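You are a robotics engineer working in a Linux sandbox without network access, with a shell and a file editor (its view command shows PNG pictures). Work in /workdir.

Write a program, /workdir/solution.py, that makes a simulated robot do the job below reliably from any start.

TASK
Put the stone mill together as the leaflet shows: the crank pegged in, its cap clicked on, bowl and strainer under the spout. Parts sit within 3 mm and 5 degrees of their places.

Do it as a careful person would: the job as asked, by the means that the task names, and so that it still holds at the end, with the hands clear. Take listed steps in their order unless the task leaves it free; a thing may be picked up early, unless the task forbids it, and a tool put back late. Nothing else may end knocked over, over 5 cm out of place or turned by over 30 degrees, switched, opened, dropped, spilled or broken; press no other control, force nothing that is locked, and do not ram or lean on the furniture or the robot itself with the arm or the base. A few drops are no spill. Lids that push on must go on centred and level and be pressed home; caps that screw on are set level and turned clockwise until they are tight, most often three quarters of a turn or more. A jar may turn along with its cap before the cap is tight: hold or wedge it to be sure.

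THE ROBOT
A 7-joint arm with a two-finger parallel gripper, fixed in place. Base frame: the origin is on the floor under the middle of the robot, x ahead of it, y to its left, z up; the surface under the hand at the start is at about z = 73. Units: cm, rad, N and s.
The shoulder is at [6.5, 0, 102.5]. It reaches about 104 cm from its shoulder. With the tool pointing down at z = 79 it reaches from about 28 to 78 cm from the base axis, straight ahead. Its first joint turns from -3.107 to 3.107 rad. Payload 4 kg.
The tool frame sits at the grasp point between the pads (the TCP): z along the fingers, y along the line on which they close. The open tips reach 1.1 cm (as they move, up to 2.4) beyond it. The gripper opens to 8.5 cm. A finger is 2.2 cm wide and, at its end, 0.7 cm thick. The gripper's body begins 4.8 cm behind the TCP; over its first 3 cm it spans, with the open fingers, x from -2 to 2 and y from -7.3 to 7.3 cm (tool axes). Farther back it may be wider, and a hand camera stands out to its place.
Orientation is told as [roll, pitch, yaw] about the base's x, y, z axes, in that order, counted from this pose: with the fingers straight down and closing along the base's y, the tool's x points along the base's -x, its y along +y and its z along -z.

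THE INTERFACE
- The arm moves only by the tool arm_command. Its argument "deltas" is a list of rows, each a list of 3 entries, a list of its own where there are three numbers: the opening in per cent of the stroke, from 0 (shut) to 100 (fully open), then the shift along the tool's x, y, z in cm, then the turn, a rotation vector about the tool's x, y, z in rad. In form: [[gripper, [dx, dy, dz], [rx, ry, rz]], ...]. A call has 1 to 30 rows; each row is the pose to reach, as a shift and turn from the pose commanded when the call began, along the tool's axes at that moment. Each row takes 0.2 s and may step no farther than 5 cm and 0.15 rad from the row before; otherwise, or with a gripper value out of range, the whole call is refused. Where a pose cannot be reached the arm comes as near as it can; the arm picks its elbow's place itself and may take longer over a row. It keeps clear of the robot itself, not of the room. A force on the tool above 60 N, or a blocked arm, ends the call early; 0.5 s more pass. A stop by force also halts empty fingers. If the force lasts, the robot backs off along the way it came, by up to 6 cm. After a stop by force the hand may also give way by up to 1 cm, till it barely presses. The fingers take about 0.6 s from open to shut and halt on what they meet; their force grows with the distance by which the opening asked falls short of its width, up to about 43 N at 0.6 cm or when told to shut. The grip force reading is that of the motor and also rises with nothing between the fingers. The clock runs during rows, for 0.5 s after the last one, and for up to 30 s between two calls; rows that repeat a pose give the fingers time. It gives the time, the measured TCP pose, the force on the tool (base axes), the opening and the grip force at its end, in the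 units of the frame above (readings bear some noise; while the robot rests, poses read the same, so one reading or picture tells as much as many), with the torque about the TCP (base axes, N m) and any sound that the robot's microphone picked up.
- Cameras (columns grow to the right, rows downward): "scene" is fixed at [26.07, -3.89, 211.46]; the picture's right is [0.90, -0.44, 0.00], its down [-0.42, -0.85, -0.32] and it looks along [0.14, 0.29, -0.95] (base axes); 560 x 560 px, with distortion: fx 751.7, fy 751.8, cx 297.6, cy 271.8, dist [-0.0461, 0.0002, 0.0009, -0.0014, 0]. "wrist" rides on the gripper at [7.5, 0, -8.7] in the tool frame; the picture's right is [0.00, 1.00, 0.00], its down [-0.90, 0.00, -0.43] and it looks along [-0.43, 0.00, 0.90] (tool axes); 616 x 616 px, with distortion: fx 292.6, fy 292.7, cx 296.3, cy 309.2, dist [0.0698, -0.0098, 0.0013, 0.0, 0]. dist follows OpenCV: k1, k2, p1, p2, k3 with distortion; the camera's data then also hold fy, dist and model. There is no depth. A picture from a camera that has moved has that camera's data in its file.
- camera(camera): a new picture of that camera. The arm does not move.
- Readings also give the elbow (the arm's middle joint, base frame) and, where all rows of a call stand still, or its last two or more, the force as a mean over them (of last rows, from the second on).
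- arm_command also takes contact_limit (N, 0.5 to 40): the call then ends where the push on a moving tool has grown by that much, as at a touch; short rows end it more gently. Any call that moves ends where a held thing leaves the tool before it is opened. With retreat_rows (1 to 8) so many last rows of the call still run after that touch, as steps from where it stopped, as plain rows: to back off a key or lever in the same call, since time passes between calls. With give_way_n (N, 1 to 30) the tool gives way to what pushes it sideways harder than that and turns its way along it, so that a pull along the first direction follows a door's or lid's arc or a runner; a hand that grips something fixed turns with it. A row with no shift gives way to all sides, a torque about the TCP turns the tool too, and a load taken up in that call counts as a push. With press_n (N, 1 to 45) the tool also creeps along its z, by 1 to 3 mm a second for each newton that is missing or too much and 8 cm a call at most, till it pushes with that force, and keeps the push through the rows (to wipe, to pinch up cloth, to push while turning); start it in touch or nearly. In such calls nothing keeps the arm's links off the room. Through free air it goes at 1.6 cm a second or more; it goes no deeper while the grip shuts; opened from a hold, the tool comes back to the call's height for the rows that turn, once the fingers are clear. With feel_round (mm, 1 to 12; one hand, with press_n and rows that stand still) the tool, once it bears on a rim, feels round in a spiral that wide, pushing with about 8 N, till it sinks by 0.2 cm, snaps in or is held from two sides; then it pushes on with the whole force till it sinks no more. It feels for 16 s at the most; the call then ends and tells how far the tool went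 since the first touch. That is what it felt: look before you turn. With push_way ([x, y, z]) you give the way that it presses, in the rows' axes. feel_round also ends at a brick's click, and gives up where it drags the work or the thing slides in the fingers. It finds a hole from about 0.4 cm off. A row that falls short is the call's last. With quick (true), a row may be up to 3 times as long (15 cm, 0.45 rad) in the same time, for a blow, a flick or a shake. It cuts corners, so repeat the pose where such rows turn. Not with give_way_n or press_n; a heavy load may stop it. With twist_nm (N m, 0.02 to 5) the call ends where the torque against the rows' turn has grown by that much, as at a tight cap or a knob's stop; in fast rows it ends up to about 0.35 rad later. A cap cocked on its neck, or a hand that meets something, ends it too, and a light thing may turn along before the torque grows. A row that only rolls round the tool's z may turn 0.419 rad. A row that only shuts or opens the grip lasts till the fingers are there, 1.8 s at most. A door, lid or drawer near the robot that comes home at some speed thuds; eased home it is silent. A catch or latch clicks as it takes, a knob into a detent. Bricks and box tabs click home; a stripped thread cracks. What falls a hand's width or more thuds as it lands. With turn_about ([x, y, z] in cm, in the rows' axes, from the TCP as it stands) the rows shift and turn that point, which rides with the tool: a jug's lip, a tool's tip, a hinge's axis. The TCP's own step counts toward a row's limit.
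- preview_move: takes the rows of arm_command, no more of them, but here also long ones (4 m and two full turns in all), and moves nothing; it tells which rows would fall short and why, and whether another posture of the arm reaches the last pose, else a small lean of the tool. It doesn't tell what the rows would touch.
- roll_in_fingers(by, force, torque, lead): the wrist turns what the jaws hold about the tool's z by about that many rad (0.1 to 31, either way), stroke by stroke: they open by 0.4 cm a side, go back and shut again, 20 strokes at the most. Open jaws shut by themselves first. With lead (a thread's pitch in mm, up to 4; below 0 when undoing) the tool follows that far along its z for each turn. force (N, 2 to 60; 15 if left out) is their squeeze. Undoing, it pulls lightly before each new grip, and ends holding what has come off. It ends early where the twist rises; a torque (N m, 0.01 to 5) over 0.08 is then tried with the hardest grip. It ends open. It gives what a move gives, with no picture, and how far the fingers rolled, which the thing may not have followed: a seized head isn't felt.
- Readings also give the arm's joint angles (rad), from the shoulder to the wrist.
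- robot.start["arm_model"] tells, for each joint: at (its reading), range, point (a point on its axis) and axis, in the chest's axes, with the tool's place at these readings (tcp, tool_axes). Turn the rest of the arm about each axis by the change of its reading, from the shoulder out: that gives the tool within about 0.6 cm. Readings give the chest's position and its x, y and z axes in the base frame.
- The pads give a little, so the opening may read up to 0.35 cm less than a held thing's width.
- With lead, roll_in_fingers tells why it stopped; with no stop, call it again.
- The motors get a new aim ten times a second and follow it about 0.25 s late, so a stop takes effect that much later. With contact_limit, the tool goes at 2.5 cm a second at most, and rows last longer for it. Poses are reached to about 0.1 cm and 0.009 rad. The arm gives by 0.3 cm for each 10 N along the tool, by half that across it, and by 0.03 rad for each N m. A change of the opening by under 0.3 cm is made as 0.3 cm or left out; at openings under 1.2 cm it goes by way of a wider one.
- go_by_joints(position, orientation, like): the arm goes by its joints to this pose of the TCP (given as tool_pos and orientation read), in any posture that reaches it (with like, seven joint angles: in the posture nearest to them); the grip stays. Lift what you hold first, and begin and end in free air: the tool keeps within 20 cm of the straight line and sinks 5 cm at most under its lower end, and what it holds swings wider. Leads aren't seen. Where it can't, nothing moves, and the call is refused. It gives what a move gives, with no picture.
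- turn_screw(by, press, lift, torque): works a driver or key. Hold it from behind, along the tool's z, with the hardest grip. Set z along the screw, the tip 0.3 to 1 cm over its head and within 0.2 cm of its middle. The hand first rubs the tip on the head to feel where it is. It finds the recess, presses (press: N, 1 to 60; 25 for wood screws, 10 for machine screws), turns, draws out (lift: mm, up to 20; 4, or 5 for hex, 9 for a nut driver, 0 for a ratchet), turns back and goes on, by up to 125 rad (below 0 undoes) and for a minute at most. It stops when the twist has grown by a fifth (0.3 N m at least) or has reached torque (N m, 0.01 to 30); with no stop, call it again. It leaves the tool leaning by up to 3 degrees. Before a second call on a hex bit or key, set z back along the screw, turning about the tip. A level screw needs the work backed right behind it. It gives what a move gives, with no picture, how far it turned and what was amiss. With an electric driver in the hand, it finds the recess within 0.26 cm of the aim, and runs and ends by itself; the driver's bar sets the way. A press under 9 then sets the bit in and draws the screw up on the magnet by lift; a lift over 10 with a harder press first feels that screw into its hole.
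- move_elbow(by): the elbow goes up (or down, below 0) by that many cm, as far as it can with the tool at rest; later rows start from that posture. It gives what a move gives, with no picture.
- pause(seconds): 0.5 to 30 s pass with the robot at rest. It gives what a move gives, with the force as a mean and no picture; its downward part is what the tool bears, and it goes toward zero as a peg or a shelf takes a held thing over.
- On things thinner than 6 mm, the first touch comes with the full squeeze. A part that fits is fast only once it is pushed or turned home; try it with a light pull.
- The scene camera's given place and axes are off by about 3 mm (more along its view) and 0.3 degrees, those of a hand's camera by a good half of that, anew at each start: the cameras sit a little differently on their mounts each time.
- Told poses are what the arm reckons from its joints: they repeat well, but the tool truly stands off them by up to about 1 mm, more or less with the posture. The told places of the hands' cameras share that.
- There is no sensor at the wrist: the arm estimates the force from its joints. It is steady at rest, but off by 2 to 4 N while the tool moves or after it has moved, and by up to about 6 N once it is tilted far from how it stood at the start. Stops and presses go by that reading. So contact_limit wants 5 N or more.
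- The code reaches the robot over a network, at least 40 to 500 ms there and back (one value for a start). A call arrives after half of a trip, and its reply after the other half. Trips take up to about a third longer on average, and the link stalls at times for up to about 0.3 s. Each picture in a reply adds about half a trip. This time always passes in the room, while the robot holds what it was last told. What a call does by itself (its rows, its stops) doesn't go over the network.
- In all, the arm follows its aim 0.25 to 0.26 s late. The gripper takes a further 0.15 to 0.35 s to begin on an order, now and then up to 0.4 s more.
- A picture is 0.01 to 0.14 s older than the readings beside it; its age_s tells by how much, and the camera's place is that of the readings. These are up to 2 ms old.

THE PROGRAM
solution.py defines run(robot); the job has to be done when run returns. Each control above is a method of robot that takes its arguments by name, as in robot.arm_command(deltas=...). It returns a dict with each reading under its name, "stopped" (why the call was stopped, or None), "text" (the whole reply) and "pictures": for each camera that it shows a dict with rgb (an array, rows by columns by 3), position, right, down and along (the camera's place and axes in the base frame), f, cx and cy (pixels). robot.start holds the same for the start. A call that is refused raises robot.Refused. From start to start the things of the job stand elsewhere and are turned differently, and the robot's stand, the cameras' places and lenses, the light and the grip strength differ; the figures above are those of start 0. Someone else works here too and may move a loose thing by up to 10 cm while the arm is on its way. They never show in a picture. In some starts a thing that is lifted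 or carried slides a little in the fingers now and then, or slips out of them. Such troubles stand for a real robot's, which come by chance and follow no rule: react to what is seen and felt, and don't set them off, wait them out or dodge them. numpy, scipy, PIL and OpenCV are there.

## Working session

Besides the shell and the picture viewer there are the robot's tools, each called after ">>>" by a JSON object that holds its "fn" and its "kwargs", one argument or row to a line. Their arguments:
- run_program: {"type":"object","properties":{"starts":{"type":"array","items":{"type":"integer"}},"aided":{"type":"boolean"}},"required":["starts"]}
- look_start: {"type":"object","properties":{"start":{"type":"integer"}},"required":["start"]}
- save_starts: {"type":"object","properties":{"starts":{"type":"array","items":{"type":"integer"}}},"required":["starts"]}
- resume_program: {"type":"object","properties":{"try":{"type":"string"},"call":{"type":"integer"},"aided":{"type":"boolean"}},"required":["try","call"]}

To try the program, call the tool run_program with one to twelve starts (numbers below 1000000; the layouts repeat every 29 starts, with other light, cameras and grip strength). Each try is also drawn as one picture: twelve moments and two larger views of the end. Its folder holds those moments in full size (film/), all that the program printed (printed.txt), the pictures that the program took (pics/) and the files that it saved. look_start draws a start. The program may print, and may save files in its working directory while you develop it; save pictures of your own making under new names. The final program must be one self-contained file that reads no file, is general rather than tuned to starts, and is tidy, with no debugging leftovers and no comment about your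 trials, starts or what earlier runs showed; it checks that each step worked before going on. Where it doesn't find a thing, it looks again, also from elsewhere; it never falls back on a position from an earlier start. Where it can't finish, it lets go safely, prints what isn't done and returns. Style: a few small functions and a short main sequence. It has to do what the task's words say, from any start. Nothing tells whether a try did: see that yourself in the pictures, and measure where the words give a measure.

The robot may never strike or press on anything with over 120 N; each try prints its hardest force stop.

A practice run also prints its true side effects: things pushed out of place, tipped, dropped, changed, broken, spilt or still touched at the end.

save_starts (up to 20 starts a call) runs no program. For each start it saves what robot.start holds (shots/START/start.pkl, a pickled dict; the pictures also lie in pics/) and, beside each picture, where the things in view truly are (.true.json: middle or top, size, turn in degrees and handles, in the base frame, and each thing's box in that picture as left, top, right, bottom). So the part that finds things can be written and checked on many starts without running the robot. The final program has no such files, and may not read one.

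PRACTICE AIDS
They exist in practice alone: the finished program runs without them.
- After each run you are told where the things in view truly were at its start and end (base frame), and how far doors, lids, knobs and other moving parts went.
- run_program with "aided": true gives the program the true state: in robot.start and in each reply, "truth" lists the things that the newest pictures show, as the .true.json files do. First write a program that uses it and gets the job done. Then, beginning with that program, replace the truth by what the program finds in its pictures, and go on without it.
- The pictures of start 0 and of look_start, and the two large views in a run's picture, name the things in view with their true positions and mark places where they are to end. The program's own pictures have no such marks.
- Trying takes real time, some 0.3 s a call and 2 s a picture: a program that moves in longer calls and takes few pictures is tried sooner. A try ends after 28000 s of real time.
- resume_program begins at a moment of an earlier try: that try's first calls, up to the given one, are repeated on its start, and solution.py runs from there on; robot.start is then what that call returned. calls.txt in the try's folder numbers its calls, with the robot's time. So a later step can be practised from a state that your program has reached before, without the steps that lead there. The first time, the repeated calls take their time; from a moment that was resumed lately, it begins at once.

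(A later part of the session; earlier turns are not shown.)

View /workdir/runs/052_start208/film.png

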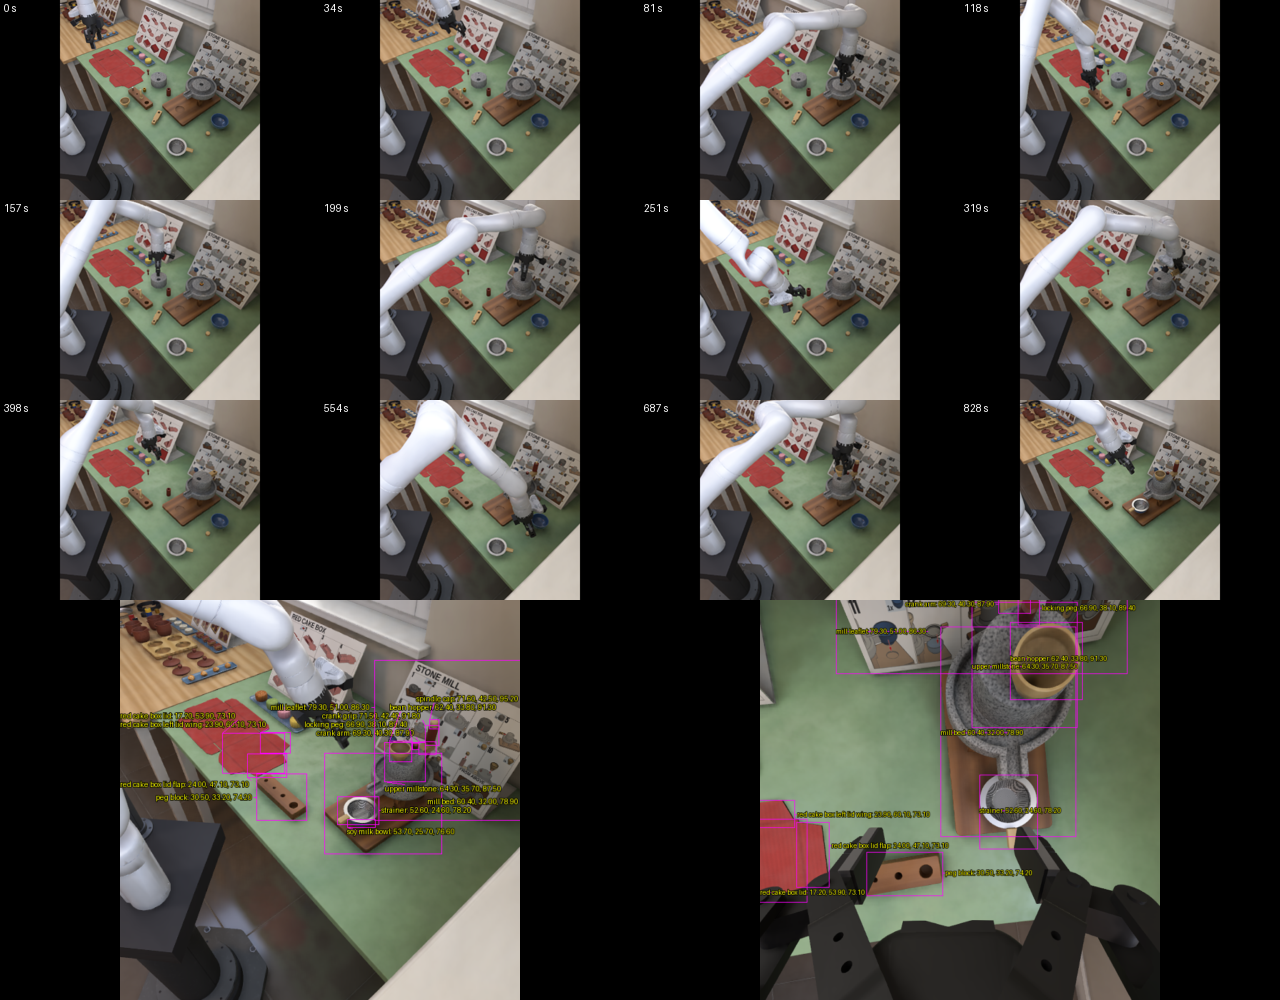

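View /workdir/runs/052_start197/film.png

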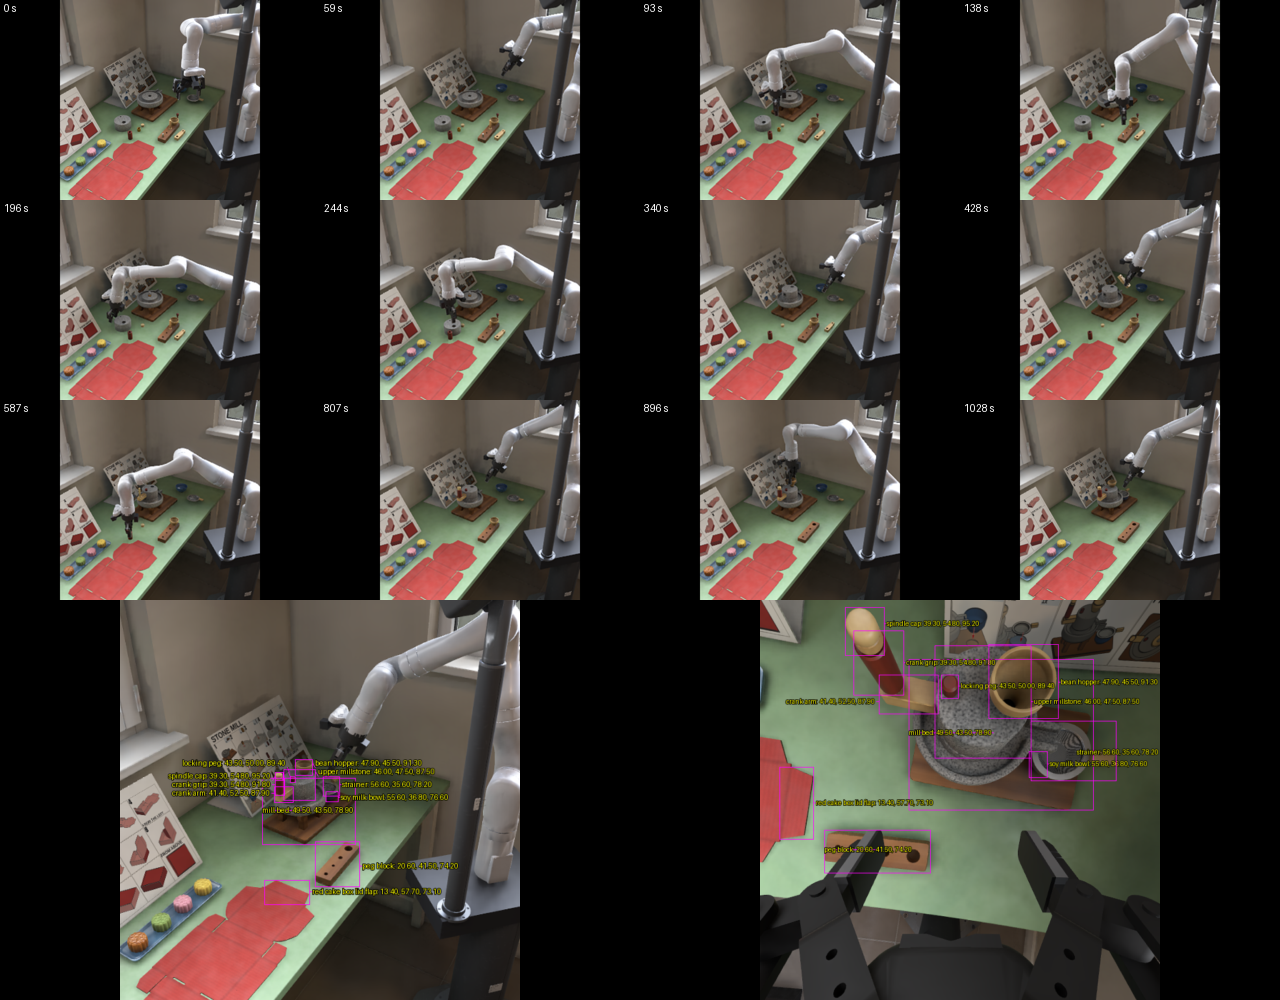

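```bash
cd /workdir && ls runs/052_start197 && for s in 197 198 204 208; do echo $s; wc -l runs/052_start$s/calls.txt; tail -1 runs/052_start$s/calls.txt | cut -c1-200; done; head -20 runs/052_start197/calls.txt | cut -c1-200
```

```text
calls.txt
film
film.png
pics
printed.txt
solution.py
197
460 runs/052_start197/calls.txt
460 1028.0 s camera
198
384 runs/052_start198/calls.txt
384 767.2 s camera
204
420 runs/052_start204/calls.txt
420 867.1 s camera
208
388 runs/052_start208/calls.txt
388 827.4 s camera
1 3.8 s arm_command
2 9.2 s go_by_joints
3 11.0 s arm_command
4 11.4 s camera
5 14.8 s arm_command
6 15.3 s camera
7 18.9 s arm_command
8 21.6 s arm_command
9 22.1 s camera
10 30.0 s arm_command
11 30.4 s camera
12 35.4 s arm_command
13 35.9 s camera
14 59.3 s arm_command
15 59.7 s camera
16 62.9 s arm_command
17 63.4 s camera
18 67.4 s arm_command
19 69.7 s arm_command
20 70.1 s camera
```

```bash
cd /workdir && awk '$2>770' runs/052_start197/calls.txt | awk '{printf "%s:%s:%s  ", $1,$2,substr($4,1,3)} END{print ""}'; grep -n "^def \|^class \|^    def " solution.py | tail -60
```

```text
336:772.7:arm  337:773.1:cam  338:778.9:arm  339:780.5:arm  340:780.9:cam  341:784.3:arm  342:787.6:arm  343:789.5:arm  344:790.8:arm  345:791.2:cam  346:797.1:arm  347:797.7:cam  348:800.4:arm  349:802.1:arm  350:804.2:arm  351:807.0:arm  352:807.6:cam  353:810.8:arm  354:811.2:cam  355:814.4:arm  356:814.8:cam  357:820.6:arm  358:822.1:arm  359:822.5:cam  360:825.3:arm  361:828.6:arm  362:830.4:arm  363:831.8:arm  364:832.2:cam  365:838.1:arm  366:838.6:cam  367:844.5:arm  368:844.9:cam  369:847.6:arm  370:849.3:arm  371:851.3:arm  372:854.1:arm  373:854.5:cam  374:857.7:arm  375:858.1:cam  376:861.3:arm  377:861.8:cam  378:868.0:arm  379:868.4:cam  380:871.9:arm  381:872.3:cam  382:874.5:arm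  383:877.6:arm  384:879.4:arm  385:880.7:arm  386:882.8:arm  387:887.5:arm  388:887.9:cam  389:888.9:cam  390:892.4:arm  391:892.7:cam  392:895.1:arm  393:896.4:arm  394:900.1:arm  395:900.5:cam  396:902.7:arm  397:904.4:arm  398:906.1:arm  399:906.5:cam  400:911.2:arm  401:914.1:arm  402:916.3:arm  403:916.8:cam  404:921.0:arm  405:921.4:cam  406:923.8:arm  407:927.1:arm  408:929.2:arm  409:930.5:arm  410:932.5:arm  411:935.5:arm  412:938.3:arm  413:938.7:cam  414:939.6:cam  415:941.8:arm  416:942.2:cam  417:944.2:arm  418:944.7:cam  419:946.7:arm  420:948.2:arm  421:950.5:arm  422:951.0:cam  423:954.1:arm  424:955.9:arm  425:958.1:arm  426:958.5:cam  427:963.2:arm  428:965.5:arm  429:965.9:cam  430:970.4:arm  431:970.8:cam  432:973.2:arm  433:976.3:arm  434:978.1:arm  435:979.4:arm  436:981.5:arm  437:984.4:arm  438:986.9:arm  439:988.6:arm  440:989.1:cam  441:990.1:cam  442:992.4:arm  443:992.8:cam  444:995.0:arm  445:996.5:arm  446:1001.3:arm  447:1001.8:cam  448:1004.2:arm  449:1006.0:arm  450:1008.1:arm  451:1008.6:cam  452:1013.2:arm  453:1015.7:arm  454:1018.3:arm  455:1020.2:arm  456:1020.6:cam  457:1023.9:arm  458:1024.3:cam  459:1027.6:arm  460:1028.0:cam  
1081:def best_stone_place(bench, relief, part, grasp):
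1094:def free_turn(bench, tool, width, angle):
1107:def best_place(bench, relief, part, grasp):
1116:def plan_mounting(bench, relief, part):
1129:def ways_to_lift(bench, relief, part, pose):
1146:def free_spots(bench, relief, near):
1159:def ways_down(bench, relief, plans, rests, spots):
1169:def plan_righting(bench, relief, part):
1182:def slides(relief, start):
1192:def plan_hooking(bench, relief, part):
1194:    def outlook(pose):
1210:def plan_sliding(bench, relief, part):
1228:def route(arm, bench, relief, goal, points, stride):
1249:def legs(poses):
1261:def travel(arm, bench, goal, name=None):
1273:def clear_of(relief, tool, margin, room):
1278:def overhead(arm, bench, azimuth, radius, z):
1287:def look_from(arm, bench, places, name=None):
1295:def untwist(arm, bench):
1310:def survey_places(bench, round_number):
1317:def places_round(point):
1323:def shots_from(arm, bench, places):
1331:def survey(arm, bench):
1333:    def viewed(shots):
1359:def search(arm, bench, name, holding=None):
1388:def measure_mill(bench, views, name):
1403:def measure_held(arm, bench, view, part):
1408:    def attempt(shift, turn):
1414:    def with_colour(edges):
1431:def bush_is_empty(bench, views):
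1437:def in_place(bench, views, part):
1453:def misfit(bench, part):
1460:def entered(bench, part):
1465:def seated(arm, bench, part):
1471:def review(arm, bench):
1487:def make_plan(bench, part):
1503:def over(plan, name, room):
1510:def checked_look(arm, bench, name):
1519:def hover(arm, bench, plan, name):
1531:def approach(arm, bench, part):
1549:def lower_onto(arm, plan, name, shift):
1565:def take(arm, bench, part, plan):
1580:def release(arm, bench, part):
1589:def slide(arm, bench, part, plan):
1603:def set_down(arm, bench, part, target):
1613:def standing_off(bench, part, gap):
1619:def carry_to_mill(arm, bench, part):
1630:def aim(arm, bench, part):
1642:def push_in(arm, bench, part, goal):
1657:def stone_error(bench):
1663:def steer_stone(arm, bench, trim=0):
1682:def click_cap(arm):
1691:def draw_back(arm, bench, part, goal):
1698:def insert(arm, bench, part):
1718:def handle(arm, bench, part):
1744:def let_go(arm, bench, part):
1760:def centre_stone(arm, bench):
1787:def advance(arm, bench, part):
1809:def assemble(arm, bench):
1825:def run(robot):
```

```bash
cd /workdir && n=$(grep -n "def steer_stone" solution.py | cut -d: -f1); m=$(grep -n "def centre_stone" solution.py | cut -d: -f1); s=$((n<m?n:m)); sed -n "$((s-45)),\$p" solution.py
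```

```text
def carry_to_mill(arm, bench, part):
    """Brings the held part near its place. Tells whether the mill is seen where it was."""
    place = best_place(bench, bench.relief(without=part.name), part, arm.held.inv())
    if not place.pose:
        raise Trouble("it cannot go in as it is held")
    gap = 4 if part.name == "cap" else 2
    travel(arm, bench, place.pose * arm.held.inv() + standing_off(bench, part, gap), part.name)
    bench.poses[part.name] = arm.pose * arm.held
    return measure_mill(bench, [arm.look()], "bed")


def aim(arm, bench, part):
    """Measures the held part and the mill. Returns the tool pose at which the part is in its place."""
    view = arm.look()
    if not measure_held(arm, bench, view, part):
        raise Trouble("it is not in the fingers as it should be")
    measure_mill(bench, [view], part.parent)
    pose, place = bench.poses[part.name], bench.place_of(part)
    if part.name in ROUND + ("stone",):
        place = place * upright([0, 0, 0], (place.inv() * pose).yaw)
    return (place * SAG.inv() if part.name == "crank" else place) * arm.held.inv()


def push_in(arm, bench, part, goal):
    """Pushes the held part toward its place and tells whether it got there. The crank is rocked so as not to jam."""
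    way = bench.poses[part.parent].R @ part.way
    arm.line(goal + way * 0.3, 0.15, contact_limit=5 if part.name in DISHES else 8)
    short = (goal.p - arm.pose.p) @ way
    if part.name == "crank" and short < part.depth - 0.5:
        crank = arm.pose * arm.held
        arm.press(way, 12, [arm.pose.turned(0.03 * np.sin(2 * phase) * crank.R @ Y, crank([2.5, 0, 1]))
                            for phase in np.linspace(0, 2 * np.pi, 17)])
    elif short > 0.3 and part.name not in DISHES + ("cap",):
        arm.press(way, 12)
    measure_held(arm, bench, arm.look(), part)
    return misfit(bench, part)[0] < 0.45 or seated(arm, bench, part)


def stone_error(bench):
    """The shift along the bed's x and y, and the turn, that would bring the stone into its place."""
    pose, place = bench.poses["stone"], bench.place_of(PART["stone"])
    return np.r_[((place.p - pose.p) @ place.R)[:2], wrap(place.yaw - pose.yaw)]


def steer_stone(arm, bench, trim=0):
    """Shifts and turns the held stone on its pin into its place, and on by the trim.

    It is swayed to and fro meanwhile, ever less, so that friction does not hold it back. The first round does
    not shift it, as the arm is then still strained.
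    """
    sway = np.linspace(0.04, 0, 17) * np.sin(np.linspace(0, 4 * np.pi, 17))
    for number in range(4):
        bench.move("stone", arm.pose * arm.held)
        measure_mill(bench, [arm.look()], "stone")
        pose, (x, y, angle) = bench.poses["stone"], stone_error(bench) + trim
        arm.held = arm.pose.inv() * pose
        angle, shift = free_turn(bench, arm.pose, arm.width, angle), bench.poses["bed"].R @ [x, y, 0] * (number > 0)
        if number and abs(angle) < 0.007 and np.hypot(x, y) < 0.07:
            return
        turns = np.r_[np.linspace(0, angle, int(abs(angle) / 0.07) + 2), angle + sway]
        arm.follow([arm.pose.turned(UP * turn, pose.p) + shift for turn in turns])


def click_cap(arm):
    """Presses the cap ever harder until it is heard to snap on, or the crank gives way. Then eases off."""
    start = arm.pose
    for force in (13, 17, 22, 28):
        if not arm.clicked and start.p[2] - arm.pose.p[2] < 0.8:
            arm.press(-UP, force)
    arm.press(-UP, 3)


def draw_back(arm, bench, part, goal):
    """Draws the held part away from its place, in which it is with the tool at the goal."""
    way = bench.poses[part.parent].R @ part.way
    arm.line(goal + way * -(part.depth + 0.4), 0.5)
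    arm.line(goal + standing_off(bench, part, 0.5 if part.name in DISHES else 1.4), 0.5)


def insert(arm, bench, part):
    """Carries the held part to the mill and puts it in. Where it meets a rim, it is tried a little to each side."""
    if not carry_to_mill(arm, bench, part):
        measure_mill(bench, search(arm, bench, "bed", part.name), part.parent)
        carry_to_mill(arm, bench, part)
    for ahead, aside in 0.13 * np.array([(0, 0), (1, 0), (-1, 0), (0, 1), (0, -1), (2, 0), (-2, 0)]):
        for _ in range(4):
            before, goal = arm.pose, aim(arm, bench, part)
            arm.line(within_reach(goal + standing_off(bench, part, 0.5)))
            if np.linalg.norm(arm.pose.p - before.p) < 0.2:
                break
        way = bench.poses[part.parent].R @ part.way
        goal += ahead * np.cross(way, goal.R @ Y) + aside * goal.R @ Y
        arm.line(goal + way * -(part.depth + 0.4))
        if push_in(arm, bench, part, goal):
            return
        draw_back(arm, bench, part, goal)
    raise Trouble("it does not go in")


def handle(arm, bench, part):
    """Does the next thing that brings a part nearer to its place."""
    plan = approach(arm, bench, part)
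    if plan.shift is not None:
        return slide(arm, bench, part, plan)
    take(arm, bench, part, plan)
    if plan.target:
        return set_down(arm, bench, part, plan.target)
    if entered(bench, part):
        push_in(arm, bench, part, aim(arm, bench, part))
    else:
        if part.name in DISHES and misfit(bench, part)[1] < 3:
            draw_back(arm, bench, part, arm.pose + UP * -misfit(bench, part)[0].clip(0, part.depth))
        arm.line(within_reach(arm.pose + UP * 2.5), 0.6)
        insert(arm, bench, part)
    if part.name == "stone":
        steer_stone(arm, bench)
    if part.name == "cap":
        click_cap(arm)
    release(arm, bench, part)
    match = in_place(bench, [arm.look()], part)
    if match.score < FOUND:
        raise Trouble("it is not in its place")
    bench.poses[part.name] = match.pose


def let_go(arm, bench, part):
    """Frees the hand; a part that is not yet on the mill is first set down, in an open place if that can be."""
    if arm.held:
        bench.poses[part.name] = arm.pose * arm.held
    if arm.held and not arm.slipped() and not entered(bench, part):
        relief = bench.relief(without=part.name)
        holding = [Plan(0, None, arm.held.inv(), arm.width)]
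        plan = cheapest(ways_down(bench, relief, holding, resting_poses(part.name)[:1],
                                  free_spots(bench, relief, arm.pose.p)))
        with suppress(Trouble, arm.robot.Refused):
            if plan.target:
                return set_down(arm, bench, part, plan.target)
            arm.line(arm.pose + UP * (TABLE + 2 - arm.pose.p[2]), contact_limit=5)
    release(arm, bench, part)


def centre_stone(arm, bench):
    """Work on the crank shifts and turns the stone within its play. This brings stone and cap back into line.

    The stone yields a little as it is let go. The trim allows for that, and for what each try leaves over.
    """
    trim = 0.06 * X
    for number, limit in enumerate((0.15, 0.17, 0.19, 0.22, 0.25)):
        with suppress(Trouble):
            measure_mill(bench, look_from(arm, bench, places_round(bench.poses["bed"](-3 * X))), "cap")
            stone, crank, cap = (bench.poses["bed"].inv() * bench.poses[name] for name in ("stone", "crank", "cap"))
            if max(np.linalg.norm(off[:2]) for off in (stone.p, cap.p + CRANK_REACH * X)) < limit:
                return
            if number:
                trim = trim + 0.6 * stone_error(bench).clip([-0.15, -0.15, -0.03], [0.15, 0.15, 0.03])
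            travel(arm, bench, over(make_plan(bench, STONE_BY_RIM), "stone", 2.5))
            measure_mill(bench, [arm.look()], "stone")
            bench.move("crank", bench.poses["bed"] * crank)
            take(arm, bench, STONE_BY_RIM, make_plan(bench, STONE_BY_RIM))
            steer_stone(arm, bench, trim)
        release(arm, bench, STONE_BY_RIM)


# ---------------------------------------------------------------- the job

MOST_STEPS = 20


def advance(arm, bench, part):
    """Does the next step for this part: finding again what is lost, or handling it."""
    untwist(arm, bench)
    arm.clicked &= part.name == "cap"
    if arm.clicked:
        bench.lost.discard("cap")
    if bench.lost:
        name = min(bench.lost, key=THINGS.index)
        take_stock(bench, search(arm, bench, name), but=name)
        if not bench.lost and len(bench.mounted) > 1:
            review(arm, bench)
        return
    if not seated(arm, bench, part):
        handle(arm, bench, part)
    if seated(arm, bench, part):
        bench.mounted.add(part.name)
        if part.name == "cap":
            centre_stone(arm, bench)
        if not bench.to_do():
            review(arm, bench)


def assemble(arm, bench):
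    """Mounts the parts in their order. After a trouble the hand is freed and the part is looked for anew."""
    steps = Counter()
    while bench.to_do():
        part = bench.to_do()[0]
        steps[part.name] += 1
        if steps[part.name] > MOST_STEPS:
            raise Failure(f"the {part.name} could not be put in its place")
        try:
            advance(arm, bench, part)
        except (Trouble, arm.robot.Refused) as trouble:
            print(f"{part.name}: {trouble}")
            let_go(arm, bench, part)
            bench.lost.add(part.name)


def run(robot):
    arm, bench = Arm(robot), Bench()
    try:
        survey(arm, bench)
        assemble(arm, bench)
        print("The mill is put together.")
    except (Failure, robot.Refused) as failure:
        if arm.held:
            let_go(arm, bench, bench.to_do()[0])
        print(f"Stopped, as {failure}. Not done: {', '.join(part.name for part in bench.to_do())}.")
```

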